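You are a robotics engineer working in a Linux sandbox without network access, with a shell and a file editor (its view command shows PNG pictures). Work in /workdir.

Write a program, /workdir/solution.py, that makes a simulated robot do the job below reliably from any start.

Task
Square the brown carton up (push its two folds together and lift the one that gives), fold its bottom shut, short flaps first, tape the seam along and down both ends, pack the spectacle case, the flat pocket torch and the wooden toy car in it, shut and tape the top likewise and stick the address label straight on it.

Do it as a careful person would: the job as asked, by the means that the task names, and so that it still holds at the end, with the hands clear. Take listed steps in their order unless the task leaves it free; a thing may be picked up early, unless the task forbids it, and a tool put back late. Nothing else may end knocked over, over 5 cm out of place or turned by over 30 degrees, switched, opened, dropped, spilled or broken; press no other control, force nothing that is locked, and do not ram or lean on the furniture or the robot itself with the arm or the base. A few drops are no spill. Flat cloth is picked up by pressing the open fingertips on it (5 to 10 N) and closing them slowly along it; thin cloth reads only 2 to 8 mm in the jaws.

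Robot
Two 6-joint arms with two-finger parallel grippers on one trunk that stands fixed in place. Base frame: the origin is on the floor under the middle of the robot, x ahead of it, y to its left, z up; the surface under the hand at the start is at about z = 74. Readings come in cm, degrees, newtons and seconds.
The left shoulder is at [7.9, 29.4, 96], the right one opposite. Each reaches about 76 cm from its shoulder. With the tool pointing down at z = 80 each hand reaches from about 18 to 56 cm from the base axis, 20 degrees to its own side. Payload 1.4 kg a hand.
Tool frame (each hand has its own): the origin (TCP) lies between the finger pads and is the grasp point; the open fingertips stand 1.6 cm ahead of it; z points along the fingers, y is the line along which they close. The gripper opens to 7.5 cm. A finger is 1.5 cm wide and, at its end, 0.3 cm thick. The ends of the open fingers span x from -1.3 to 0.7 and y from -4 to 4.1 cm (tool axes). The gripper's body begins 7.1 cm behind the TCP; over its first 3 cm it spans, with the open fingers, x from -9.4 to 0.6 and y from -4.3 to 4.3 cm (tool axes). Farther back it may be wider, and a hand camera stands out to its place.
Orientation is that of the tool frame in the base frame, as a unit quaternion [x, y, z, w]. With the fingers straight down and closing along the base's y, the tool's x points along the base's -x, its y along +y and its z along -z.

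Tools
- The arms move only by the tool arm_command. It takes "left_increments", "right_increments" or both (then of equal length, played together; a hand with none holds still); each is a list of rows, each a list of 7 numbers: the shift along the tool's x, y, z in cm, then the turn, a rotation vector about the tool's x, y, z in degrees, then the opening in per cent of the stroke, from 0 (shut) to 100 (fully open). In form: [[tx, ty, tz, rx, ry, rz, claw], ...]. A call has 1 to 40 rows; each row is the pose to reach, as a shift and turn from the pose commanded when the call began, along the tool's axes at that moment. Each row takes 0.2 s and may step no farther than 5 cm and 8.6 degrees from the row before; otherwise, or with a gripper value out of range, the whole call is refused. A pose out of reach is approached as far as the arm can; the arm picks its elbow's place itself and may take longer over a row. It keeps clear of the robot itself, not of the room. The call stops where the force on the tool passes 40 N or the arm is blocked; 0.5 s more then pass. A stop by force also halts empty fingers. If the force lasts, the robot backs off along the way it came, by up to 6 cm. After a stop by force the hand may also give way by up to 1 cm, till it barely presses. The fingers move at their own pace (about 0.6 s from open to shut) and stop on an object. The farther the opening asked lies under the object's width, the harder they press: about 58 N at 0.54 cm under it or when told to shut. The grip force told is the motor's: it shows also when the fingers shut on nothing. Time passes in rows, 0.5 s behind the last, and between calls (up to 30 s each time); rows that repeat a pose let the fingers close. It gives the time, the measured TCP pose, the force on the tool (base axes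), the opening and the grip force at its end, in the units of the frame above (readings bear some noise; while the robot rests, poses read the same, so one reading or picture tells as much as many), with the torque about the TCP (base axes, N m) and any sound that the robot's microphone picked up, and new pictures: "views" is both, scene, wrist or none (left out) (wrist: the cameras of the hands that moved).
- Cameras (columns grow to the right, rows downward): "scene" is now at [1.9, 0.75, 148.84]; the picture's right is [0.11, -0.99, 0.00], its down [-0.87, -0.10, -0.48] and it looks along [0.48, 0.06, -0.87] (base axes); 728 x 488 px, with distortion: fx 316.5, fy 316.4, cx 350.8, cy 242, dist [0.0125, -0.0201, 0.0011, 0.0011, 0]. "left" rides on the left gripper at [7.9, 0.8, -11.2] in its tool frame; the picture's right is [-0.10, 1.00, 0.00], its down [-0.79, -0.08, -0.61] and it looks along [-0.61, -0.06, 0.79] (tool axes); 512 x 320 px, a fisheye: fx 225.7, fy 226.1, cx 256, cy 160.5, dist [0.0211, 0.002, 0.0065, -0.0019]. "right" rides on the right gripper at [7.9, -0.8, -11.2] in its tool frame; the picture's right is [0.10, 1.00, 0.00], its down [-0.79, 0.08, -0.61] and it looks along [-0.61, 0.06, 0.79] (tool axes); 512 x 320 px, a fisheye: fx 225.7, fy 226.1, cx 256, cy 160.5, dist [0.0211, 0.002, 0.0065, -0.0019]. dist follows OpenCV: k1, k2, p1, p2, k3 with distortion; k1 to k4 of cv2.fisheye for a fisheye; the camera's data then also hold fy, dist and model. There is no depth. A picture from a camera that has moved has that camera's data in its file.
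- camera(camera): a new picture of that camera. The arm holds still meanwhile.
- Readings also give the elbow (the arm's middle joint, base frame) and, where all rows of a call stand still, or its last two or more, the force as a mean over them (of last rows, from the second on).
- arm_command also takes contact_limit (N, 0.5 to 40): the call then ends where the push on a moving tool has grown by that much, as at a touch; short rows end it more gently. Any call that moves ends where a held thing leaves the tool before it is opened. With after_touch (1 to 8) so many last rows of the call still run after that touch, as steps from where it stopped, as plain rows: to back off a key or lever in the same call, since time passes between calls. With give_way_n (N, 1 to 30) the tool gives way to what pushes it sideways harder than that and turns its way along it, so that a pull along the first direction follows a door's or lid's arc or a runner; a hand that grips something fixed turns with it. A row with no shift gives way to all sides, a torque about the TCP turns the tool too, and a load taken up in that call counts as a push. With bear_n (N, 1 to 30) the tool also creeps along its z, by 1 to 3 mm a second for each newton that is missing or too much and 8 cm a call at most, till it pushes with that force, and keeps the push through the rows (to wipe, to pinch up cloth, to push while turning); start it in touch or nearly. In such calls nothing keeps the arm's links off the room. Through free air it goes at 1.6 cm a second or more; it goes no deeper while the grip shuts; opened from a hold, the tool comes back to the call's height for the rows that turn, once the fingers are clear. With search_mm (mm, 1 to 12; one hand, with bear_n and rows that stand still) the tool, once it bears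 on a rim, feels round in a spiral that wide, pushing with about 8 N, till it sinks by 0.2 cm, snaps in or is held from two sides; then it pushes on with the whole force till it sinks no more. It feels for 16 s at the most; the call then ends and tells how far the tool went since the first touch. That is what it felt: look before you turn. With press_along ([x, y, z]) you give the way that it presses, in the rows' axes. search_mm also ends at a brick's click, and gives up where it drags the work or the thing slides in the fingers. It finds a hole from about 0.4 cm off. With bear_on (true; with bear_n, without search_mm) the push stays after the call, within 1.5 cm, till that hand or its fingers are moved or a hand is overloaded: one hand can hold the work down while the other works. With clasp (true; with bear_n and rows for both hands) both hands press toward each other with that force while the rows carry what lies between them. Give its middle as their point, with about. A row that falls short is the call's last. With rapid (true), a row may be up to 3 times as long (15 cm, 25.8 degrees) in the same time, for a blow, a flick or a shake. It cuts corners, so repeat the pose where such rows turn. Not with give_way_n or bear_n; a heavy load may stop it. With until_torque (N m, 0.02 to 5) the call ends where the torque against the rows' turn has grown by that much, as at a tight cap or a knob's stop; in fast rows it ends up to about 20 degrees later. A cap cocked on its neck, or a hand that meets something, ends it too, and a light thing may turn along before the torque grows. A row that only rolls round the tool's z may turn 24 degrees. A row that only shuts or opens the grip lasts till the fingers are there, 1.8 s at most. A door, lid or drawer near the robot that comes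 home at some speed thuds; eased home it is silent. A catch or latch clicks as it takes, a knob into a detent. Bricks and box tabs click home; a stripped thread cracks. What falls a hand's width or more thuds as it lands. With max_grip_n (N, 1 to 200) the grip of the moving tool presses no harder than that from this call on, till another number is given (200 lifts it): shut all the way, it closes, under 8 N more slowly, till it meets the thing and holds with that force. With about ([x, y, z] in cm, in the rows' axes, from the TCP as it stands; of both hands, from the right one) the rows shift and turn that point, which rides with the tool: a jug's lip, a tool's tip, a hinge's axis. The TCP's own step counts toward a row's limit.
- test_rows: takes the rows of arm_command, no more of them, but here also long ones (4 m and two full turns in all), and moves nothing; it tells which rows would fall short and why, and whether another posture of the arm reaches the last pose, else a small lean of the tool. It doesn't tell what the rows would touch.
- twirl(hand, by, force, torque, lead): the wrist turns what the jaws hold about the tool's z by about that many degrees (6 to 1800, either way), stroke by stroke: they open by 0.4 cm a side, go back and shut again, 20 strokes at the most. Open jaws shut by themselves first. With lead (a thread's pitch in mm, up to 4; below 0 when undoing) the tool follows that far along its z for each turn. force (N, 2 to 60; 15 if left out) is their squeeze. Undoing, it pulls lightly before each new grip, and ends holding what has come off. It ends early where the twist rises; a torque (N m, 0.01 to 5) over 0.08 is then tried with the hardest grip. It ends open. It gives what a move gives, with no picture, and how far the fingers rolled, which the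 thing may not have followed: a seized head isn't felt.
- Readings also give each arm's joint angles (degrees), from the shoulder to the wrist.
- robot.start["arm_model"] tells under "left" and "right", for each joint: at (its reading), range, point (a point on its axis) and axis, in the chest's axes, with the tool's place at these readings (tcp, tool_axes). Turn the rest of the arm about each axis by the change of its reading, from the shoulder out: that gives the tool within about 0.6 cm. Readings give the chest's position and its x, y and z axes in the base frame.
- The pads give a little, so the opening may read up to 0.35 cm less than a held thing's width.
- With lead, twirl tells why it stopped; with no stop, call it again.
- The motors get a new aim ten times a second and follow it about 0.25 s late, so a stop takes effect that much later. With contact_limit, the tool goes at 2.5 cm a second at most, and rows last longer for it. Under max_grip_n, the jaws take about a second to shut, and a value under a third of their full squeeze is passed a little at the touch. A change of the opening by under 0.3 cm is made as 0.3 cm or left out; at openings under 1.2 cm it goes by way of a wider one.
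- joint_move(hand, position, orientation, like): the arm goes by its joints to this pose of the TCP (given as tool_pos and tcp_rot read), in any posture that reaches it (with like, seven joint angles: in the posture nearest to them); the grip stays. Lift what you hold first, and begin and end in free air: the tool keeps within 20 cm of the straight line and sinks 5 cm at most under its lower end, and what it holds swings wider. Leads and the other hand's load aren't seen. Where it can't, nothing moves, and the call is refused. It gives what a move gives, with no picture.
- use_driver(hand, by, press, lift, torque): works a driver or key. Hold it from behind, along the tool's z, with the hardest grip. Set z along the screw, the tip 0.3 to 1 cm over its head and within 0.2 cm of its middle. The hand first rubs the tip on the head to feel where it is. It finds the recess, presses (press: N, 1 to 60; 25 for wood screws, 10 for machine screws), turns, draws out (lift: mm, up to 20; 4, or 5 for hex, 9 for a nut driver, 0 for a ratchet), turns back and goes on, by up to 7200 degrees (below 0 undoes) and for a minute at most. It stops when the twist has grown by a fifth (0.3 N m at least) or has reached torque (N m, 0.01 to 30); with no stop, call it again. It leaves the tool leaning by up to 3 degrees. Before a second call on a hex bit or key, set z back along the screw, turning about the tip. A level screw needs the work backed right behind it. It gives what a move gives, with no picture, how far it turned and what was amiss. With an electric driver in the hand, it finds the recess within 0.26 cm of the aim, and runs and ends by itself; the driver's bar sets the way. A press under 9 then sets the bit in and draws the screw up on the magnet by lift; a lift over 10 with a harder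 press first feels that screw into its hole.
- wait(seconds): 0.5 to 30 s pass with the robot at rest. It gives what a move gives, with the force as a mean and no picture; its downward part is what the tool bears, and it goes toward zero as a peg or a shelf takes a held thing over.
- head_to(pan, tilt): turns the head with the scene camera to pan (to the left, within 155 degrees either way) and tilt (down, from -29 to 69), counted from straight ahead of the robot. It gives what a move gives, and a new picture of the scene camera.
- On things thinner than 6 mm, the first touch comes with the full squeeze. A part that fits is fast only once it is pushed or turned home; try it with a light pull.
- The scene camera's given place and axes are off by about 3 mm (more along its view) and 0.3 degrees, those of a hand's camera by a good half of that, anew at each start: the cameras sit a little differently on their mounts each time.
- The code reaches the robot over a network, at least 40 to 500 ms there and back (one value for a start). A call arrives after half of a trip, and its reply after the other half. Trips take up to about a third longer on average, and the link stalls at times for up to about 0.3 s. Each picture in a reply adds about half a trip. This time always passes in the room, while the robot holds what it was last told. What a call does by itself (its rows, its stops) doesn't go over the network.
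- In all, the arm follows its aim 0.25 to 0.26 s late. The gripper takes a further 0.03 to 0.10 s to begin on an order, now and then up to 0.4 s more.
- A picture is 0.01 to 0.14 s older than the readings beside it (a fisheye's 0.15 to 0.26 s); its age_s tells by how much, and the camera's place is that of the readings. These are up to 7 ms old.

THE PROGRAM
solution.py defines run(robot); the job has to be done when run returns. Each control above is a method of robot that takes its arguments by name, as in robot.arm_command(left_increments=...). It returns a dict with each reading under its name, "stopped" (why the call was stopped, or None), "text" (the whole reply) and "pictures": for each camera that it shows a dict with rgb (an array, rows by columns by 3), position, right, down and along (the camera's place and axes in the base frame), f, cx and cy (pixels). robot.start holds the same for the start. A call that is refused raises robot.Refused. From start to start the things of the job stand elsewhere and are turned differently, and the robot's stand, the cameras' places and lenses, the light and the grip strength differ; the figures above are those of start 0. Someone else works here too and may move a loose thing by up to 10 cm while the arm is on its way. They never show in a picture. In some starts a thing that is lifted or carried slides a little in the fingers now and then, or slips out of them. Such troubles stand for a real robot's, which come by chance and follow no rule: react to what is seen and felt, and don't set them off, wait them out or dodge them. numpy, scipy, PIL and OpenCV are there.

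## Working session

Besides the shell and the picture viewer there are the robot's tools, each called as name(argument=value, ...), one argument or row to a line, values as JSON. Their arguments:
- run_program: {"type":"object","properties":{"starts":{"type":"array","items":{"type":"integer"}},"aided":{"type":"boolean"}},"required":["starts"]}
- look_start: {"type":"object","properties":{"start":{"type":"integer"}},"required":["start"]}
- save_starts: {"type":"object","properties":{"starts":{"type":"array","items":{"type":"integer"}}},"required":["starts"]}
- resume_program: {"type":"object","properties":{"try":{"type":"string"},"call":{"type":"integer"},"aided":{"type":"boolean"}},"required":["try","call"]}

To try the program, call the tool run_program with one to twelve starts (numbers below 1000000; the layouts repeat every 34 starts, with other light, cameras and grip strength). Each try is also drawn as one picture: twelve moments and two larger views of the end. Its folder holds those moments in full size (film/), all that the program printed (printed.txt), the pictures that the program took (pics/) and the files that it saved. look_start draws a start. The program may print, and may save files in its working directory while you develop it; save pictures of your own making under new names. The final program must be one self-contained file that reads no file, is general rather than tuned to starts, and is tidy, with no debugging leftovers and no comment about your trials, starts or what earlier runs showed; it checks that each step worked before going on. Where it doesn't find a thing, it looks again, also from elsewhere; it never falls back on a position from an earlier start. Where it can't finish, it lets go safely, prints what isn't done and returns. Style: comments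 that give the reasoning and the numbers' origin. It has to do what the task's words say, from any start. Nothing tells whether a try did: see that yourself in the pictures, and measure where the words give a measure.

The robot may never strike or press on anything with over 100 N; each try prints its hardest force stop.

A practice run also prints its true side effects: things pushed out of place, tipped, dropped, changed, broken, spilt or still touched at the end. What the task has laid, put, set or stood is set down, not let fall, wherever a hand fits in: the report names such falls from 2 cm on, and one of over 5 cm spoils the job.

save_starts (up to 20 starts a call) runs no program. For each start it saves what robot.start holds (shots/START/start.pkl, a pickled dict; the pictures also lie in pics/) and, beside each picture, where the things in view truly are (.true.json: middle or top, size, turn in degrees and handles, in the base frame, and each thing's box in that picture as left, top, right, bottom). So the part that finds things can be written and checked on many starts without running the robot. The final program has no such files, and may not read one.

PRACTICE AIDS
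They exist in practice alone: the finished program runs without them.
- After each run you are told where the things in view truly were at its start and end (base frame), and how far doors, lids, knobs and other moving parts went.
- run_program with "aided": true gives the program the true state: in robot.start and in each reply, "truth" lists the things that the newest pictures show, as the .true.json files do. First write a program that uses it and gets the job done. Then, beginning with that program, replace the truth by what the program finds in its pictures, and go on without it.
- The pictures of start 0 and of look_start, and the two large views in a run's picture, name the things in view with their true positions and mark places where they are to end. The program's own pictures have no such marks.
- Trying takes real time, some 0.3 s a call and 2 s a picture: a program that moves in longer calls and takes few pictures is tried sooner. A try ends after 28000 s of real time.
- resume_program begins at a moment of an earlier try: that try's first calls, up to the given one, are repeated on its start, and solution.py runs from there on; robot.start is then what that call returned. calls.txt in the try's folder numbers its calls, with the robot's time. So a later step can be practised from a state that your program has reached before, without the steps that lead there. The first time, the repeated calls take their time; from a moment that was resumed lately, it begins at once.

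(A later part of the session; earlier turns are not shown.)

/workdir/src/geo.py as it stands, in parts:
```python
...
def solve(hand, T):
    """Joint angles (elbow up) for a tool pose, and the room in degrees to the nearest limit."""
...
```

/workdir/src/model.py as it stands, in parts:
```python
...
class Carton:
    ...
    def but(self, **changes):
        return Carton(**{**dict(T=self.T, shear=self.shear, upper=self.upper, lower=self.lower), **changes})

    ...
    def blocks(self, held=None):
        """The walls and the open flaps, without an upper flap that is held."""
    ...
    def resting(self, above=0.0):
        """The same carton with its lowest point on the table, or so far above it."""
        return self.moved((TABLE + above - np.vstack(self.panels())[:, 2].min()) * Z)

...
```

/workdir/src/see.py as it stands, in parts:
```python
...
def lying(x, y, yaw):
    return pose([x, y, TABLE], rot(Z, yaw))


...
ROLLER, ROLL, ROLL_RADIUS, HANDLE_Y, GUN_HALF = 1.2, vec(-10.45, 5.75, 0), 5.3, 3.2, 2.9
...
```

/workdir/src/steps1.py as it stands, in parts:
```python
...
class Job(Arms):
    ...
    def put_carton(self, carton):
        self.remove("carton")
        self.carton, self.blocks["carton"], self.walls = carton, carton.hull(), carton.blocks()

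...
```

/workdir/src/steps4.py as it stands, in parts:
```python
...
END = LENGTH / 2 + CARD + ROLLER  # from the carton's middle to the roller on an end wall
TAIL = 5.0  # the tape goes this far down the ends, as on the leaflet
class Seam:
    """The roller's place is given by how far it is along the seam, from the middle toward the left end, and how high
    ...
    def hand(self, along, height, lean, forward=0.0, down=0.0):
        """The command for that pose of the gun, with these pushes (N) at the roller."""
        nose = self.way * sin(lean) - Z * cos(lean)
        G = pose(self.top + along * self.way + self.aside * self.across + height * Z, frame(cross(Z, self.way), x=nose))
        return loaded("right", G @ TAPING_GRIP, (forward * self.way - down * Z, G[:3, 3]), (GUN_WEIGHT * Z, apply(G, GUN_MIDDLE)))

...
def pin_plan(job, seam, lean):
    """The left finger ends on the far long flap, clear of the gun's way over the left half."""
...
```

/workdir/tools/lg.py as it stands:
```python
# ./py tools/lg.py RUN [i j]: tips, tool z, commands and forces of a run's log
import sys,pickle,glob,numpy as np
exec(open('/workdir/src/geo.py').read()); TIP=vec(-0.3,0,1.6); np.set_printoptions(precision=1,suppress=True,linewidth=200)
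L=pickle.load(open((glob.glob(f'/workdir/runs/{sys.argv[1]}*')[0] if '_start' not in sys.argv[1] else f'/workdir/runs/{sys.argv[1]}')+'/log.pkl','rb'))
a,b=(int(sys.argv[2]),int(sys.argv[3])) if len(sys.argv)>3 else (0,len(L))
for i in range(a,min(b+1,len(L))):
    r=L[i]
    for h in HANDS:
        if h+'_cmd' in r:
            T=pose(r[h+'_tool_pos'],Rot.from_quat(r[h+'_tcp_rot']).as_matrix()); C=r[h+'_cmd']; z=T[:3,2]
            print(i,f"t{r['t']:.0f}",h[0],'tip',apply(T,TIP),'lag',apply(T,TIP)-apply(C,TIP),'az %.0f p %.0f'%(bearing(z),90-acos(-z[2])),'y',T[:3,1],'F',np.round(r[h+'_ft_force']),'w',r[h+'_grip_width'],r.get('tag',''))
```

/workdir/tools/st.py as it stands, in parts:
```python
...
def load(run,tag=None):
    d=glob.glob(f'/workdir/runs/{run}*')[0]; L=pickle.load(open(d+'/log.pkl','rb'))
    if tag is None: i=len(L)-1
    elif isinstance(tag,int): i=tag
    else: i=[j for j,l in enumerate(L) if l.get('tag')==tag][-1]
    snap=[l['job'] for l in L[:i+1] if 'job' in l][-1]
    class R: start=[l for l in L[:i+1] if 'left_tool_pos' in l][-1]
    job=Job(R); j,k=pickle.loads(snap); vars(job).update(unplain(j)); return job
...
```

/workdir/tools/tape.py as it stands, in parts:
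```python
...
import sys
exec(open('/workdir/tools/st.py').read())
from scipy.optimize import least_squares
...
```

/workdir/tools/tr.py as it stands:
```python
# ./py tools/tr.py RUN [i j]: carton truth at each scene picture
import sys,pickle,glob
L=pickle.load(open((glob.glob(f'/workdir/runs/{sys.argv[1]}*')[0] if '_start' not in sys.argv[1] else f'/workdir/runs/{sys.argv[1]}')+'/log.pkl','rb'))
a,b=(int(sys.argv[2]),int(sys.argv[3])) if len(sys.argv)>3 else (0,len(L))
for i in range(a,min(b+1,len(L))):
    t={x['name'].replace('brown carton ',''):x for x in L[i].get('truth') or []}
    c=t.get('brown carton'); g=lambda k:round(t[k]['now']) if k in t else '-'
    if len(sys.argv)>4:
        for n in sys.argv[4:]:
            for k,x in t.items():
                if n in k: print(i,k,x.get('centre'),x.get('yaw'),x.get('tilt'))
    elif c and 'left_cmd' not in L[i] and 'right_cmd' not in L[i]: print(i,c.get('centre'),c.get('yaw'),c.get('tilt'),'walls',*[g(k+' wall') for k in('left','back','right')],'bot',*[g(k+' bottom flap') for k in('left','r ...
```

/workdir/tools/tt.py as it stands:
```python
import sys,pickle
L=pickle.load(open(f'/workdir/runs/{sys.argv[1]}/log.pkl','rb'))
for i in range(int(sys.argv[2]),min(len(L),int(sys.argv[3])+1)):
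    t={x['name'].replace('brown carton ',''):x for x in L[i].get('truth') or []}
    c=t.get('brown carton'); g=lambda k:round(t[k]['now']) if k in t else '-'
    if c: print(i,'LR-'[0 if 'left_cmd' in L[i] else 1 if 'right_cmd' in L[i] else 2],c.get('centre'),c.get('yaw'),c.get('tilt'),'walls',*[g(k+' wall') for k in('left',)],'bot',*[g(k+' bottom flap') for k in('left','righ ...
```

```bash
cd /workdir && ./py tools/lg.py 077_start10 559 573 | cut -c1-150; ./py tools/tt.py 077_start10 558 573 | cut -c1-60; ls tools; cat > /tmp/pinmap.py <<'E'
exec(open('/workdir/tools/st.py').read())
import builtins
job=load('077_start17',505); job.blocks={k:v for k,v in job.blocks.items() if k=='carton'}
feasible=lambda p,*a:p
base=job.carton
for x in(40,42.5,45):
  for y in(-23,-19.5,-16):
    row=[]
    for yaw in(-56,-52,-48,-44,-40):
        job.put_carton(base.but(T=lying(x,y,yaw)).resting()); seam=Seam(job.carton)
        stages = [(8, ROLLER), (END, -1), (END, -TAIL)]
        lean = next((a for a in (-52, -49, -46) if all(solve("right", seam.hand(*s, a, -2.5))[1] > 3 for s in stages)), -44)
        m=min(solve('right',seam.hand(*s))[1] for s in[(-END-6,-TAIL-.5,8),(-END-4,ROLLER+2,0),(-END-3,-TAIL,8,6),(-10,ROLLER+2.5,4)])
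        p=pin_plan(job,seam,lean); row.append('%d/%3.0f/%4.1f%s'%(lean,m,p.score,p.choice[:2]))
    print(x,y,*row)
E
time ./py /tmp/pinmap.py
```

```text
559 t1129 l tip [ 38.1 -10.5  79.5] lag [-0.2 -0.   0.1] az -50 p 29 y [0.8 0.5 0.2] F [ 0. -0.  1.] w 0.0 
560 t1133 r tip [ 54.  -35.9  79.5] lag [ 0.  -0.1  0.1] az 71 p 38 y [-0.8  0.6  0.4] F [-0.  0. -0.] w 0.0 
562 t1139 l tip [34.3 -8.3 81.6] lag [-0.1 -0.2  0.2] az -50 p 29 y [0.8 0.5 0.3] F [ 1. -1. -0.] w 0.0 
562 t1139 r tip [ 53.7 -31.   81.5] lag [ 0.1 -0.1  0.1] az 71 p 38 y [-0.8  0.5  0.4] F [-2.  2.  0.] w 0.0 
564 t1141 l tip [35.8 -6.5 79.6] lag [-0.2  0.   0.2] az -55 p 30 y [0.8 0.6 0. ] F [-1.  2.  0.] w 0.0 
565 t1142 r tip [ 53.2 -31.   79.4] lag [ 0.  -0.1  0. ] az 74 p 24 y [-0.9  0.4  0.3] F [-1.  1.  2.] w 0.0 
567 t1148 l tip [34.3 -8.2 81.5] lag [-0.1 -0.1  0.1] az -55 p 30 y [ 0.8  0.6 -0. ] F [ 2. -0. -1.] w 0.0 
567 t1148 r tip [ 53.7 -30.8  81.6] lag [0.1 0.1 0.2] az 74 p 24 y [-0.9  0.4  0.3] F [-3.  2.  0.] w 0.0 
569 t1149 l tip [36.5 -6.3 79.5] lag [-0.3 -0.1  0.1] az -48 p 29 y [0.8 0.5 0.2] F [-0. -0.  1.] w 0.0 
570 t1150 r tip [ 53.5 -31.1  79.6] lag [ 0.1 -0.1  0.2] az 73 p 24 y [-0.9  0.4  0.3] F [ 1. -0.  0.] w 0.0 
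572 t1156 l tip [34.2 -8.2 81.5] lag [-0.2 -0.2  0.1] az -48 p 29 y [0.8 0.5 0.3] F [ 0. -1. -2.] w 0.0 
572 t1156 r tip [ 53.6 -30.8  81.6] lag [0.1 0.1 0.2] az 73 p 24 y [-0.9  0.4  0.3] F [-3.  2.  0.] w 0.0 
558 L [53.2, -18.8, 79.3] -58.0 90 walls - bot - - - - top -
559 L [53.2, -18.8, 79.3] -58.0 90 walls 89 bot 90 90 90 90 
560 R [53.2, -18.8, 79.3] -58.0 90 walls 89 bot 90 90 90 90 
561 - [53.2, -18.8, 79.3] -58.0 90 walls 89 bot 90 90 90 90 
562 L [51.5, -13.9, 79.3] -55.0 90 walls 89 bot 90 90 - 90 t
563 - [51.5, -13.9, 79.3] -55.0 90 walls 89 bot 90 90 - 90 t
564 L [51.5, -13.9, 79.3] -55.0 90 walls 89 bot 90 90 - 90 t
565 R [51.5, -13.9, 79.3] -55.0 90 walls 89 bot 90 90 90 90 
566 - [51.5, -13.9, 79.3] -55.0 90 walls 89 bot 90 90 90 90 
567 L [52.0, -14.0, 79.3] -57.0 90 walls 89 bot 90 90 - 90 t
568 - [52.0, -14.0, 79.3] -57.0 90 walls 89 bot 90 90 - 90 t
569 L [52.0, -14.0, 79.3] -57.0 90 walls 89 bot 90 90 90 - t
570 R [52.0, -14.0, 79.3] -57.0 90 walls 89 bot 90 90 90 90 
571 - [52.0, -14.0, 79.3] -57.0 90 walls 89 bot 90 90 90 90 
572 L [52.0, -14.0, 79.3] -57.0 90 walls 89 bot 90 90 - 90 t
573 - [52.0, -14.0, 79.3] -57.0 90 walls 89 bot 90 90 - 90 t
_a.py
_b.py
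_c.py
_d.py
both.py
common.py
dry.py
ed.py
flapfit.py
flapset.py
flaptest.py
gunreach.py
handover.py
lag.py
lateral.py
lay.py
lg.py
map.py
mont.py
pic.py
resume.py
scan.py
st.py
standreach.py
summ.py
tape.py
taperips.py
tr.py
tt.py
turnreach.py
wallstart.py
world.py
wrist.py
40 -23 -52/ 23/ 1.2(7, 35) -52/ 21/ 1.2(7, 35) -52/ 19/ 1.3(5, 35) -52/ 18/ 1.5(5, 35) -52/ 16/ 1.7(5, 35)
40 -19.5 -52/ 26/ 1.1(7, 35) -52/ 24/ 1.3(7, 35) -52/ 22/ 1.3(7, 35) -52/ 20/ 1.3(5, 35) -52/ 19/ 1.5(5, 35)
40 -16 -52/ 30/ 0.7(7, 35) -52/ 28/ 1.3(7, 35) -52/ 25/ 1.3(7, 35) -52/ 23/ 1.2(7, 35) -52/ 21/ 1.3(5, 35)
42.5 -23 -52/ 24/ 0.6(7, 27) -52/ 22/ 1.2(7, 35) -52/ 20/ 1.4(5, 35) -52/ 18/ 1.6(5, 35) -52/ 12/ 1.7(5, 35)
42.5 -19.5 -52/ 27/-0.1(7, 35) -52/ 25/ 1.1(7, 35) -52/ 23/ 1.2(5, 35) -52/ 21/ 1.4(5, 35) -52/ 19/ 1.6(5, 35)
42.5 -16 -52/ 31/-0.9(7, 20) -52/ 28/ 1.1(7, 35) -52/ 26/ 1.2(7, 35) -52/ 24/ 1.3(5, 35) -52/ 22/ 1.4(5, 35)
45 -23 -52/ 25/-0.3(7, 20) -52/ 23/ 1.0(7, 35) -52/ 21/ 1.2(5, 27) -52/ 12/ 1.4(5, 27) -52/  3/ 1.5(5, 27)
45 -19.5 -52/ 28/-1.7(7, 15) -52/ 26/ 0.8(7, 35) -52/ 24/ 1.3(5, 35) -52/ 21/ 1.5(5, 35) -52/ 12/ 1.7(5, 35)
45 -16 -52/ 32/-5.2(7, 15) -52/ 29/ 0.3(7, 27) -52/ 27/ 1.1(7, 35) -52/ 25/ 1.3(5, 35) -52/ 19/ 1.5(5, 35)
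real	0m15.624s
user	0m15.723s
sys	0m0.042s
```

```bash
cd /workdir && cat src/model.py | sed -n 1,176p; grep -n "def chain" -A32 src/geo.py | head -90
```

```text
# ---------------------------------------------------------------- shapes
TABLE = 74.0
TIP = vec(-0.3, 0, 1.6)  # middle of the finger ends in the tool frame


class Block:
    """A box in the room: the pose of its middle and its half sizes."""

    def __init__(self, T, size):
        self.T, self.half = T, np.asarray(size, float) / 2

    def distance(self, pts):
        d = np.abs((pts - self.T[:3, 3]) @ self.T[:3, :3]) - self.half
        return np.linalg.norm(np.maximum(d, 0), axis=-1) + np.minimum(d.max(-1), 0)

    def balls(self, radius=1.5):
        """Balls that roughly fill the block."""
        radius = min(radius, *self.half)
        rows = [np.linspace(radius - h, h - radius, int(np.ceil(h / 2))) if h > 2 else [0] for h in self.half]
        middles = apply(self.T, list(itertools.product(*rows)))
        return np.column_stack([middles, np.full(len(middles), radius)])


def filled(blocks):
    return np.vstack([block.balls() for block in blocks])


# The stand with the plate that carries the arms, and the mast of the head. They are measured in the scene picture;
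# the robot keeps another 1.8 cm round the stand.
TRUNK = [Block(pose([4.3, 0, 71.3]), (24, 86, 40)), Block(pose([-3, 0, 120]), (8, 8, 62))]

# Balls (x, y, z, radius) that cover a finger, with y counted from its pad, and the rest of a hand.
FINGER = np.array([[0.3, 0.15, 1.35, 0.25], [-1, 0.15, 1.35, 0.25], [0.1, 0.5, -1.5, 0.5], [-3.1, 0.5, -1.5, 0.5],
                   [-1.5, 0.5, -1.5, 0.5], *([x, 0.7, -3.1, 0.7] for x in (-0.1, -1.9, -3.7, -5.5)),
                   *([x, 1.0, -4.8, 1.0] for x in (-0.3, -2.3, -4.4, -6.4)), [-8.4, 1.0, -5.2, 1.0]])
FINGER_ENDS = [i + first for first in (0, len(FINGER)) for i in range(3)]
PALM = np.array([[x, y, -8.3, 1.4] for x in (-0.6, -4.4, -8.2) for y in (-3.1, 0, 3.1)]
                + [[-4.4, 0, -12.5, 3.6], [-4.4, 0, -16.6, 4.0], [3, 0, -11.8, 1.0], [8.2, 0, -11.8, 2.4]])


def balls(hand, q, opening=0.0):
    """Balls that cover the hand and the arm, in the base frame."""
    T, joints = chain(hand, q)
    finger = FINGER + vec(0, opening / 2, 0, 0)
    local = np.vstack([finger, finger * vec(1, -1, 1, 1), PALM])
    shoulder, elbow, wrist = joints[:3]
    motor = joints[3] + 7 * rot(Z, q[0]) @ rot(Y, sum(q[1:4])) @ Z
    arm = [[*motor, 3.3], [*wrist, 4.5], [*elbow, 5.5]] + [[*(elbow + (wrist - elbow) * t), 4.5] for t in (0.25, 0.5, 0.75)]
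    arm += [[*(shoulder + (elbow - shoulder) * t), 4.0] for t in (0.5, 0.75)]
    return np.vstack([np.column_stack([apply(T, local[:, :3]), local[:, 3]]), arm])


def room(b, blocks):
    """Least distance between balls and blocks."""
    return min([(k.distance(b[:, :3]) - b[:, 3]).min() for k in blocks], default=99.0)


def apart(a, b):
    """Least distance between two sets of balls."""
    return (np.linalg.norm(a[:, None, :3] - b[None, :, :3], axis=-1) - a[:, None, 3] - b[None, :, 3]).min()


def between(a, b):
    """Room between two arms, less what the robot itself keeps: 1.5 cm, and 4.8 round an elbow and a square forearm.

    The last 49 balls are the arm's own; any before them cover what it holds, of which the robot knows nothing.
    """
    kept = np.full((len(a), len(b)), 1.5)
    kept[-6:-2, -49:] = kept[-49:, -6:-2] = 4.8
    return (np.linalg.norm(a[:, None, :3] - b[None, :, :3], axis=-1) - a[:, None, 3] - b[None, :, 3] - kept).min()


def own_room(hand, b):
    """Distance of the hand and forearm from the trunk, and of the hand from the arm's own shoulder and upper arm."""
    own = np.vstack([b[-2:], [[*BASE[hand], 6.0]]])
    return min(room(b[:-2], TRUNK), apart(b[:-6], own))


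# The carton's inner sizes, the length of its flaps and the card's thickness. The creases of the
# short flaps lie one card lower than those of the long ones, which are to lie on top.
LENGTH, WIDTH, HEIGHT, FLAP, CARD = 22.0, 16.0, 10.1, 8.0, 0.35


class Carton:
    """The carton: x runs along the seam and z toward the end that is worked on.

    Its sides are counted round z from +x on, so that 0 and 2 are the short ones. The flaps' angles
    are 0 when open and 90 when shut; None stands for an end that is taped or of no interest.
    """

    def __init__(self, T, shear=90, upper=(0, 0, 0, 0), lower=(0, 0, 0, 0)):
        self.T, self.shear, self.upper, self.lower = T, shear, upper, lower
        self.middle, self.seam, self.axis = T[:3, 3], T[:3, 0], T[:3, 2]
        self.across = rot(self.axis, shear) @ self.seam

    def but(self, **changes):
        return Carton(**{**dict(T=self.T, shear=self.shear, upper=self.upper, lower=self.lower), **changes})

    def side(self, k):
        """Middle of a wall's inner face, the way along it, the way out of it, and its length."""
        sign = 1 if k < 2 else -1
        if k % 2:
            p, along, length = self.across * WIDTH / 2, -self.seam, LENGTH
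        else:
            p, along, length = self.seam * LENGTH / 2, self.across, WIDTH
        return self.middle + sign * p, sign * along, sign * cross(along, self.axis), length

    def flap(self, k, angle, end=1):
        """Middle of a flap's crease, the way from there to its edge, and the way out of its outer face."""
        p, _, out, _ = self.side(k)
        up = end * self.axis
        crease = p + up * (HEIGHT / 2 - (0 if k % 2 else 0.4))
        return crease, up * cos(angle) - out * sin(angle), out * cos(angle) + up * sin(angle)

    def hinge(self, k, angle=None):
        """The frame of an upper flap: x runs along its crease, z from there toward its edge."""
        crease, edge, face = self.flap(k, self.upper[k] if angle is None else angle)
        return pose(crease + CARD / 2 * face, frame(edge, x=self.side(k)[1]))

    def folded(self, k, angle):
        return self.but(upper=(*self.upper[:k], angle, *self.upper[k + 1:]))

    def on_flap(self, k, angle, reach, along=0.0, above=0.0):
        """A point on or above the outer face of an upper flap."""
        crease, edge, face = self.flap(k, angle)
        return crease + reach * edge + along * self.side(k)[1] + (CARD + above) * face

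    def blocks(self, held=None):
        """The walls and the open flaps, without an upper flap that is held."""
        found = []
        for k in range(4):
            p, along, out, length = self.side(k)
            found.append(Block(pose(p + out * CARD / 2, frame(out, x=along)), (length, HEIGHT, CARD)))
            for end, angles in ((1, self.upper), (-1, self.lower)):
                if angles is not None and (end, k) != (1, held):
                    crease, edge, face = self.flap(k, angles[k], end)
                    middle = crease + edge * FLAP / 2 + face * CARD / 2
                    found.append(Block(pose(middle, frame(face, x=along)), (length, FLAP, CARD)))
        return found

    def panels(self):
        """The corners of each wall, open flap and shut end."""
        found = []
        for k in range(4):
            p, along, out, length = self.side(k)
            ends = np.outer((-1, 1), along * length / 2)
            found.append(np.vstack([p + out * CARD + ends + e * self.axis * HEIGHT / 2 for e in (1, -1)]))
            for end, angles in ((1, self.upper), (-1, self.lower)):
                if angles is not None:
                    crease, edge, face = self.flap(k, angles[k], end)
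                    found.append(np.vstack([crease + face * CARD + ends * 0.97 + r * edge for r in (0, FLAP)]))
        walls = np.vstack(found[::len(found) // 4])
        for end, angles in ((1, self.upper), (-1, self.lower)):
            if angles is None:
                found.append(walls[end * (walls - self.middle) @ self.axis > 0] + end * CARD * self.axis)
        return found

    def moved(self, shift=0 * Z, yaw=0.0):
        return self.but(T=shifted(turned(self.T, Z, yaw, self.middle), shift))

    def resting(self, above=0.0):
        """The same carton with its lowest point on the table, or so far above it."""
        return self.moved((TABLE + above - np.vstack(self.panels())[:, 2].min()) * Z)

    def hull(self):
        """Solid blocks round the body and round the flaps of each end, for moves through free air."""
        found = [Block(self.T, (LENGTH + 2 * CARD + WIDTH * abs(cos(self.shear)), WIDTH + 2 * CARD, HEIGHT))]
        for end, angles in ((1, self.upper), (-1, self.lower)):
            if angles is not None:
                height = FLAP * max(0.05, max(cos(a) for a in angles))
                wider = 2 * FLAP * max(0, sin(-min(angles)))
                size = (2 * found[0].half[0] + wider, 2 * found[0].half[1] + wider, height)
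                found.append(Block(self.T @ pose([0, 0, end * (HEIGHT + height) / 2]), size))
        return found
130:def chain(hand, q):
131-    """Tool pose and the places of shoulder, elbow, wrist pitch and wrist yaw joints."""
132-    R = rot(Z, q[0])
133-    pts = [BASE[hand] + R @ vec(2, 0, 0)]
134-    for a, link in zip(q[1:4], (UPPER, FORE, WRIST)):
135-        R = R @ rot(Y, a)
136-        pts.append(pts[-1] + R @ link)
137-    R = R @ rot(Z, q[4]) @ rot(X, q[5])
138-    return pose(pts[-1] + R @ TOOL, R @ TOOL_AXES), np.array(pts)
139-
140-
141-def solve(hand, T):
142-    """Joint angles (elbow up) for a tool pose, and the room in degrees to the nearest limit."""
143-    R = T[:3, :3] @ TOOL_AXES.T
144-    w = T[:3, 3] - R @ TOOL - BASE[hand]
145-    yaw = bearing(w)
146-    M = rot(Z, -yaw) @ R
147-    pitch, swing, roll = bearing((M[0, 0], -M[2, 0])), 90 - acos(M[1, 0]), bearing((M[1, 1], -M[1, 2]))
148-    r = math.hypot(w[0], w[1]) - 2 - WRIST[0] * cos(pitch)
149-    h = w[2] + WRIST[0] * sin(pitch)
150-    a, b, d = UPPER[2], math.hypot(*FORE), math.hypot(r, h)
151-    shoulder = bearing((h, r)) - acos((d * d + a * a - b * b) / (2 * a * d))
152-    elbow = acos((d * d - a * a - b * b) / (2 * a * b)) - bearing((FORE[2], FORE[0]))
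153-    q = vec(yaw, shoulder, elbow, wrap(pitch - shoulder - elbow), swing, roll)
154-    # A nearly straight elbow counts as a limit too: 1 cm of reach is worth 5 degrees.
155-    return q, min((q - Q_LO).min(), (Q_HI - q).min(), 5 * (a + b - 0.3 - d))
156-
157-
158-# ---------------------------------------------------------------- cameras
159-class View:
160-    """One picture with its camera model."""
161-
162-    def __init__(self, pic):
```

```bash
cd /workdir && ./py tools/tt.py 077_start17 318 366 | cut -c1-110 | awk 'NR>0' | head -50; grep forearm runs/077_start17/printed.txt | cut -c1-130 | head -24
```

```text
318 - [53.4, -19.3, 79.2] -57.0 90 walls 90 bot 90 - 90 90 top 0 1 -3 1 
319 R [53.4, -19.3, 79.2] -57.0 90 walls 90 bot 90 - 90 90 top 0 1 -3 1 
320 R [53.4, -19.3, 79.2] -57.0 90 walls 90 bot 90 - 90 90 top 0 1 -3 1 
321 R [53.8, -19.9, 79.8] -57.0 90 walls 90 bot 90 90 90 90 top - -4 -6 1 
322 R [53.8, -19.9, 79.7] -57.0 90 walls 90 bot 90 90 90 90 top - -4 -6 1 
323 R [53.7, -19.8, 79.5] -57.0 90 walls 90 bot 90 90 90 90 top - -7 -7 1 
324 R [54.1, -20.3, 79.2] -59.0 90 walls 90 bot 90 90 90 90 top 0 -6 - 1 
325 R [54.2, -20.7, 79.2] -60.0 90 walls 90 bot 90 - 90 90 top 0 -1 -6 1 
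326 - [54.2, -20.7, 79.2] -60.0 90 walls 90 bot 90 - 90 90 top 0 -1 -6 1 pack_good spectacle case
327 R [54.2, -20.7, 79.2] -60.0 90 walls - bot - - - - top - - - 1 
328 L [54.2, -20.7, 79.2] -60.0 90 walls 90 bot 90 90 90 90 top 0 - -6 1 
329 - [54.2, -20.7, 79.2] -60.0 90 walls 90 bot 90 90 90 90 top 0 - -6 1 
330 L [54.2, -20.7, 79.2] -60.0 90 walls 90 bot 90 - 90 90 top 0 - -6 1 
331 L [54.2, -20.7, 79.2] -60.0 90 walls 90 bot 90 - 90 90 top 0 - -6 1 
332 L [54.2, -20.7, 79.2] -60.0 90 walls 90 bot 90 90 90 90 top 0 - -6 1 
333 L [54.2, -20.7, 79.2] -60.0 90 walls 90 bot 90 90 90 90 top 0 - -6 1 
334 L [54.2, -20.7, 79.2] -60.0 90 walls 90 bot 90 - 90 90 top 0 - -6 1 
335 L [54.2, -20.7, 79.2] -60.0 90 walls 90 bot 90 90 90 90 top 0 - -6 1 
336 - [54.2, -20.7, 79.2] -60.0 90 walls 90 bot 90 90 90 90 top 0 - -6 1 
337 L [54.2, -20.7, 79.2] -60.0 90 walls 90 bot 90 90 90 90 top 0 - -6 1 
338 L [54.2, -20.7, 79.2] -60.0 90 walls 90 bot 90 90 90 90 top 0 - -6 1 
339 L [54.2, -20.7, 79.2] -60.0 90 walls 90 bot 90 90 90 90 top 0 - -6 1 
340 L [54.2, -20.7, 79.2] -60.0 90 walls 90 bot 90 90 90 90 top 0 - -6 1 
341 L [54.2, -20.7, 79.2] -60.0 90 walls 90 bot 90 90 90 90 top 0 - -6 1 
342 L [54.2, -20.7, 79.2] -60.0 90 walls - bot - - - - top - - - 1 
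343 - [54.2, -20.7, 79.2] -60.0 90 walls - bot - - - - top - - - 1 moved flat pocket torch
344 R [54.2, -20.7, 79.2] -60.0 90 walls 90 bot 90 90 90 90 top 0 - -6 1 
345 - [54.2, -20.7, 79.2] -60.0 90 walls 90 bot 90 90 90 - top 0 - -6 1 
346 R [54.2, -20.7, 79.2] -60.0 90 walls 90 bot 90 90 90 - top 0 - -6 1 
347 R [54.2, -20.7, 79.2] -60.0 90 walls 90 bot 90 90 90 - top 0 - -6 1 
348 R [54.2, -20.7, 79.2] -60.0 90 walls 90 bot 90 90 90 - top 0 - -6 1 
349 R [54.2, -20.7, 79.2] -60.0 90 walls 90 bot 90 90 90 - top 0 - -6 1 
350 R [54.2, -20.7, 79.2] -60.0 90 walls 90 bot 90 90 90 - top 0 -1 -6 1 
351 - [54.2, -20.7, 79.2] -60.0 90 walls 90 bot 90 90 90 - top 0 -1 -6 1 
352 R [54.2, -20.7, 79.2] -60.0 90 walls 90 bot 90 90 90 - top 0 -1 -6 1 
353 R [54.2, -20.7, 79.2] -60.0 90 walls 90 bot 90 90 90 - top 0 -1 -6 1 
354 R [54.2, -20.7, 79.2] -60.0 90 walls 90 bot 90 90 90 - top 0 -1 -6 1 
355 R [54.2, -21.1, 79.2] -61.0 90 walls 90 bot 90 90 90 - top 0 -1 -6 0 
356 R [54.2, -21.1, 79.2] -61.0 90 walls 90 bot 90 90 90 - top 0 -1 -6 0 
357 R [54.2, -21.1, 79.2] -61.0 90 walls 90 bot 90 90 90 - top 0 -1 -6 0 
358 R [54.2, -21.1, 79.2] -62.0 90 walls 90 bot 90 90 90 - top 0 -1 -6 0 
359 R [54.2, -21.1, 79.2] -62.0 90 walls 90 bot 90 90 90 - top 0 -1 -6 0 
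360 R [54.2, -21.1, 79.2] -62.0 90 walls 90 bot 90 90 90 - top 0 -1 -6 0 
361 R [54.2, -21.1, 79.2] -62.0 90 walls 90 bot 90 90 90 - top 0 -1 -6 0 
362 R [54.1, -21.6, 79.2] -63.0 90 walls 90 bot 90 90 90 - top 0 -1 -6 0 
363 R [54.1, -21.6, 79.2] -63.0 90 walls 90 bot 90 90 90 - top 0 -1 -6 0 
364 - [54.1, -21.6, 79.2] -63.0 90 walls 90 bot 90 - 90 90 top 0 -1 -6 0 pack_good flat pocket torch
365 R [54.1, -21.6, 79.2] -63.0 90 walls 90 bot 90 90 90 90 top 0 - -6 0 
366 - [54.1, -21.6, 79.2] -63.0 90 walls 90 bot 90 90 90 - top 0 - -6 0 
#321 t731 r [ 44.6 -26.1  78.1] e [ 0.9 -0.   0. ] 3 F [-1.  0. -0.] w 5.18  the right forearm leant on something, up to 12 N
#378 t835 r [ 50.2 -24.3  77.7] e [ 0.4 -0.2  0.3] 1 F [-3.  2.  2.] w 3.36  the right forearm leant on something, up to 4 N
#379 t836 r [ 50.5 -24.3  77.6] e [ 0.7 -0.1  0.5] 2 F [-2.  1.  3.] w 3.36  the right forearm leant on something, up to 6 N
#380 t837 r [ 50.7 -24.1  77.4] e [0.9 0.1 0.7] 2 F [-3.  1.  4.] w 3.36  the right forearm leant on something, up to 7 N
#381 t838 r [ 50.8 -24.2  77.4] e [ 0.9 -0.   0.9] 2 F [-2.  1.  7.] w 3.36  the right forearm leant on something, up to 7 N
#382 t839 r [ 50.9 -24.2  77.3] e [1.1 0.  0.8] 2 F [-6.  0.  5.] w 4.7  the right forearm leant on something, up to 10 N
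#383 t844 r [ 46.4 -24.1  97.2] e [ 0.1 -0.1 -0.3] 0 F [ 2. -1.  0.] w 4.74  the right forearm leant on something, up to 8 N
```

```bash
cd /workdir && grep -v '^ *$' runs/077_start0/printed.txt | cut -c1-170 | tail -8; ./py tools/tr.py 077_start0 520 560 "spectacle" | uniq -f1; echo; grep -v '^ *$' runs/077_start3/printed.txt | cut -c1-190 | tail -6;  ./py tools/lg.py 077_start3 176 192 | cut -c1-150; ./py tools/tr.py 077_start3 176 192 "tape gun"; echo; grep -v '^ *$' runs/077_start7/printed.txt | cut -c1-190 | head -42
```

```text
   seen [ 48.2 -17.9  82.3] -47 90 moved [ 0.  -0.1] err [ 0. -0.  0.] 1 true shear [89.9] tilt 180
== stand_up #518 t1037 cpu48
   seen [ 47.1 -23.1  79.4] -57 90 moved [ 1.1 -0.1] err [0.3 0.1 0.1] 0 true shear [89.9] tilt 89
   seen [ 46.3 -23.1  79.4] -57 90 moved [ 0.3 -0.1] err [0.4 0.2 0.2] 0 true shear [] tilt 89
== turn_over #525 t1049 cpu49
== moved spectacle case #540 t1076 cpu50
  plan -99.0 reach the spectacle case None -
FAILED Failed('found no way to reach the spectacle case') ['pack:2391', 'pack_good:2358', 'take_good:1240', 'take:1170', 'grip:2351']
520 spectacle case [32.8, 26.2, 75.7] -44.0 0
530 spectacle case [32.5, 25.8, 75.7] -45.0 0
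531 spectacle case [32.3, 25.9, 80.0] -45.0 0
532 spectacle case [37.3, 9.1, 79.8] -124.0 3
534 spectacle case [37.2, 9.1, 79.8] -124.0 3
535 spectacle case [37.2, 9.1, 76.7] -124.0 3
536 spectacle case [37.3, 8.7, 75.7] -125.0 1
537 spectacle case [37.3, 8.7, 75.7] -125.0 0

   seen [ 42.6 -18.4  87. ] -51 90 moved [-0.1  0.2] err [-0.   0.3 -0. ] 0 true shear [89.8] tilt 90
   seen [ 42.6 -18.3  87. ] -51 90 moved [-0.2  0.2] err [-0.2  0.5 -0. ] 0 true shear [89.7] tilt 90
   dark 13 260 jut 0 197
== press_long_flaps #189 t416 cpu22
#190 t419 r [ 47.  -63.1  85.3] e [ -5.4 -33.8 -31.4] 176 F [ 0. -1.  0.] w 0.0 stopped in row 4 (right hand): the held thing left the tool; the commanded pose is now the stopped in row 4 (r
FAILED Stopped('a move was stopped: stopped in row 4 (right hand): the held thing left the tool; the commanded pose is now the measured one') ['tape_seam:2209', 'draw_tape:2132', 'travel:650
177 t401 r tip [ 44.4 -65.3  79.2] lag [-0.2  0.2 -0.5] az 21 p 70 y [ 0.3 -0.9 -0. ] F [ 1. -2. -1.] w 7.49 
178 t402 r tip [ 44.5 -65.5  79.6] lag [-0.1  0.1 -0.4] az 20 p 70 y [ 0.3 -0.9 -0. ] F [-1.  0. -1.] w 7.49 
179 t403 r tip [ 44.6 -65.5  75.5] lag [-0.   0.1  0.2] az 19 p 70 y [ 0.3 -0.9 -0. ] F [0. 0. 1.] w 7.49 
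180 t404 r tip [ 44.5 -65.4  74.9] lag [-0.   0.1  0.1] az 19 p 70 y [ 0.3 -0.9 -0. ] F [-1.  0.  1.] w 7.49 
181 t406 r tip [ 44.4 -65.4  74.7] lag [-0.1  0.1 -0.2] az 19 p 70 y [ 0.3 -0.9  0. ] F [-1.  0. -1.] w 2.18 
182 t407 r tip [ 43.6 -65.3  79.2] lag [-0.9  0.2 -1.2] az 21 p 73 y [ 0.3 -0.9 -0. ] F [-1.  0. -6.] w 2.18 
183 t409 l tip [ 38.4 -13.2 100. ] lag [0.1 0.  0.1] az -50 p 35 y [0.8 0.6 0. ] F [-2.  3. -2.] w 7.49 
185 t410 l tip [ 38.3 -13.2 100. ] lag [0.2 0.  0.1] az -50 p 35 y [ 0.8  0.6 -0. ] F [ 0. -1.  1.] w 7.49 
186 t415 l tip [ 38.  -13.3  91.8] lag [ 3.2 -4.4  5.4] az -51 p 35 y [ 0.8  0.6 -0. ] F [ 0.  1. 16.] w 7.49 
187 t416 l tip [ 38.2 -13.4  92. ] lag [ 2.9 -3.8  4.9] az -51 p 35 y [ 0.8  0.6 -0. ] F [-0.  1. 14.] w 3.5 
190 t419 r tip [ 47.4 -63.1  83.8] lag [ -6.2 -34.9 -32.8] az 12 p 66 y [ 0.5 -0.8  0.2] F [ 0. -1.  0.] w 0.0 
176 blue tape gun [48.7, -63.3, 76.9] 16.0 0
177 blue tape gun [48.7, -63.3, 76.9] 16.0 0
178 blue tape gun [48.7, -63.3, 76.9] 16.0 0
179 blue tape gun [48.7, -63.3, 76.9] 16.0 0
180 blue tape gun [48.7, -63.3, 76.9] 16.0 0
181 blue tape gun [48.7, -63.2, 76.9] 15.0 0
182 blue tape gun [48.0, -63.1, 81.0] 15.0 3
183 blue tape gun [48.0, -63.1, 81.0] 15.0 3
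184 blue tape gun [48.0, -63.1, 81.1] 15.0 3
185 blue tape gun [48.0, -63.1, 81.1] 15.0 3
186 blue tape gun [48.0, -63.1, 81.1] 15.0 3
187 blue tape gun [48.0, -63.1, 81.1] 15.0 3
188 blue tape gun [48.0, -63.1, 81.1] 15.0 3
189 blue tape gun [48.0, -63.1, 81.1] 15.0 3
190 blue tape gun [46.8, -65.3, 76.9] 6.0 0
191 blue tape gun [46.8, -65.3, 76.9] 6.0 0

== survey #3 t8 cpu1
== moved flat pocket torch #18 t44 cpu8
   seen [ 50.4 -20.   74.7] -64 3 moved [0.2 0.4] err [-0.3  0.3 -0. ] 0 true shear [2.0] tilt 0
   seen [ 49.  -16.9  74.7] -65 3 moved [-1.2  2.5] err [-0.3  0.2 -0. ] 0 true shear [2.0] tilt 0
#78 t178 l [41.4  5.6 81. ] e [-0.  -0.  -0.2] 0 F [ 1. -1. -0.] w 2.77 stopped in row 3 (left hand): the held thing left the tool; the commanded pose is now the  stopped in row 3 (left hand
== moved flat pocket torch #97 t216 cpu31
   seen [ 48.  -14.2  74.6] -68 2 moved [-0.7  2.1] err [-0.3  0.1 -0. ] 0 true shear [2.0] tilt 0
#145 t310 l [40.   3.2 76.6] e [-1.4  6.  -5.3] 21 F [-1.  1.  1.] w 0.0 stopped in row 2 (left hand): the force on the tool passed its limit at 40 N (the readings stopped in row 2 (left han
#145 t310 r [ 56.1 -33.   76.1] e [ 5.8 -5.5 -5.6] 23 F [0. 1. 1.] w 0.0 stopped in row 2 (left hand): the force on the tool passed its limit at 40 N (the readings stopped in row 2 (left han
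   seen [ 47.8 -14.   74.7] -69 3 moved [ 0.2 -0.5] err [-0.3  0.1 -0. ] 0 true shear [2.0] tilt 0
#176 t364 l [40.   3.1 76.6] e [-1.7  5.9 -4.8] 21 F [ 1. -0.  0.] w 0.0 stopped in row 2 (left hand): the force on the tool passed its limit at 43 N (the readings stopped in row 2 (left han
#176 t364 r [ 55.2 -33.3  76.4] e [ 5.1 -5.6 -5.8] 23 F [-0.  0.  1.] w 0.0 stopped in row 2 (left hand): the force on the tool passed its limit at 43 N (the readings stopped in row 2 (left 
   seen [ 48.1 -14.1  74.6] -71 2 moved [ 0.5 -0.7] err [-0.2  0.2 -0. ] 0 true shear [2.0] tilt 0
   seen [ 50.1 -15.7  80.1] -100 46 moved [-0.   1.6] err [-0.2  0.1 -0. ] 0 true shear [45.0] tilt 0
== square_up #222 t452 cpu46
   seen [ 50.1 -15.7  80.1] -100 46 moved [-0.  0.] err [-0.2  0.2 -0. ] 0 true shear [45.0] tilt 0
== stand_up #229 t476 cpu47
   seen [ 46.3 -19.1  87. ] -57 59 moved [ 1.5 -2. ] err [ 0.2  0.3 -0.5] 0 true shear [59.2] tilt 90
   seen [ 46.3 -19.1  87. ] -58 59 moved [-0.1  0. ] err [ 0.1  0.5 -0.5] -1 true shear [59.2] tilt 90
   seen [ 45.5 -23.1  87. ] -58 90 moved [-0.5 -0.1] err [ 0.1  0.1 -0. ] 0 true shear [89.5] tilt 90
== set_square #243 t519 cpu49
== moved tape gun #255 t543 cpu49
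== slide_to #255 t543 cpu49
   seen [ 45.5 -23.1  87. ] -58 90 moved [-0.  0.] err [ 0.   0.1 -0. ] 0 true shear [89.5] tilt 90
== bend_short_flap #264 t573 cpu49
   seen [ 45.1 -22.9  87. ] -57 90 moved [-0.4  0.2] err [-0.   0.1 -0. ] 0 true shear [89.1] tilt 90
   seen [ 45.1 -22.9  87. ] -57 90 moved [ 0. -0.] err [ 0.  0. -0.] 0 true shear [89.1] tilt 90
== iron_short_flap #270 t596 cpu50
   seen [ 44.7 -22.9  87. ] -57 90 moved [-0.4  0. ] err [ 0.  -0.1 -0. ] 0 true shear [87.6] tilt 90
   seen [ 44.8 -22.9  87. ] -57 90 moved [ 0.1 -0. ] err [ 0.1 -0.1 -0. ] 0 true shear [87.6] tilt 90
== bend_short_flap #280 t626 cpu51
   seen [ 45.  -22.8  87. ] -56 88 moved [0.4 0.1] err [-0.   0.1 -0. ] 1 true shear [87.7] tilt 90
   seen [ 45.1 -22.8  87. ] -57 88 moved [0.1 0. ] err [ 0.   0.1 -0. ] 0 true shear [87.7] tilt 90
== iron_short_flap #286 t649 cpu52
   seen [ 44.5 -21.5  87. ] -56 90 moved [-0.5  1.3] err [ 0.3 -0.3 -0. ] 1 true shear [87.7] tilt 90
   seen [ 44.4 -21.4  87. ] -56 90 moved [-0.1  0. ] err [ 0.2 -0.3 -0. ] 1 true shear [87.7] tilt 90
   seen [ 44.5 -21.4  87. ] -56 90 moved [0.1 0. ] err [ 0.2 -0.3 -0.2] 1 true shear [87.7] tilt 90
   seen [ 45.9 -23.   87. ] -58 90 moved [-0.1 -0. ] err [ 0.1 -0.3 -0.4] 0 true shear [87.7] tilt 91
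== spread_near_flap #301 t684 cpu54
   seen [ 46.  -22.9  87. ] -57 90 moved [0.1 0.1] err [ 0.1 -0.2 -0.2] 0 true shear [87.6] tilt 90
== hold_short_flaps #305 t697 cpu54
   seen [ 46.3 -23.9  87. ] -59 90 moved [ 0.3 -0.9] err [ 1.  -0.1 -0.5] 0 true shear [87.6] tilt 88
```

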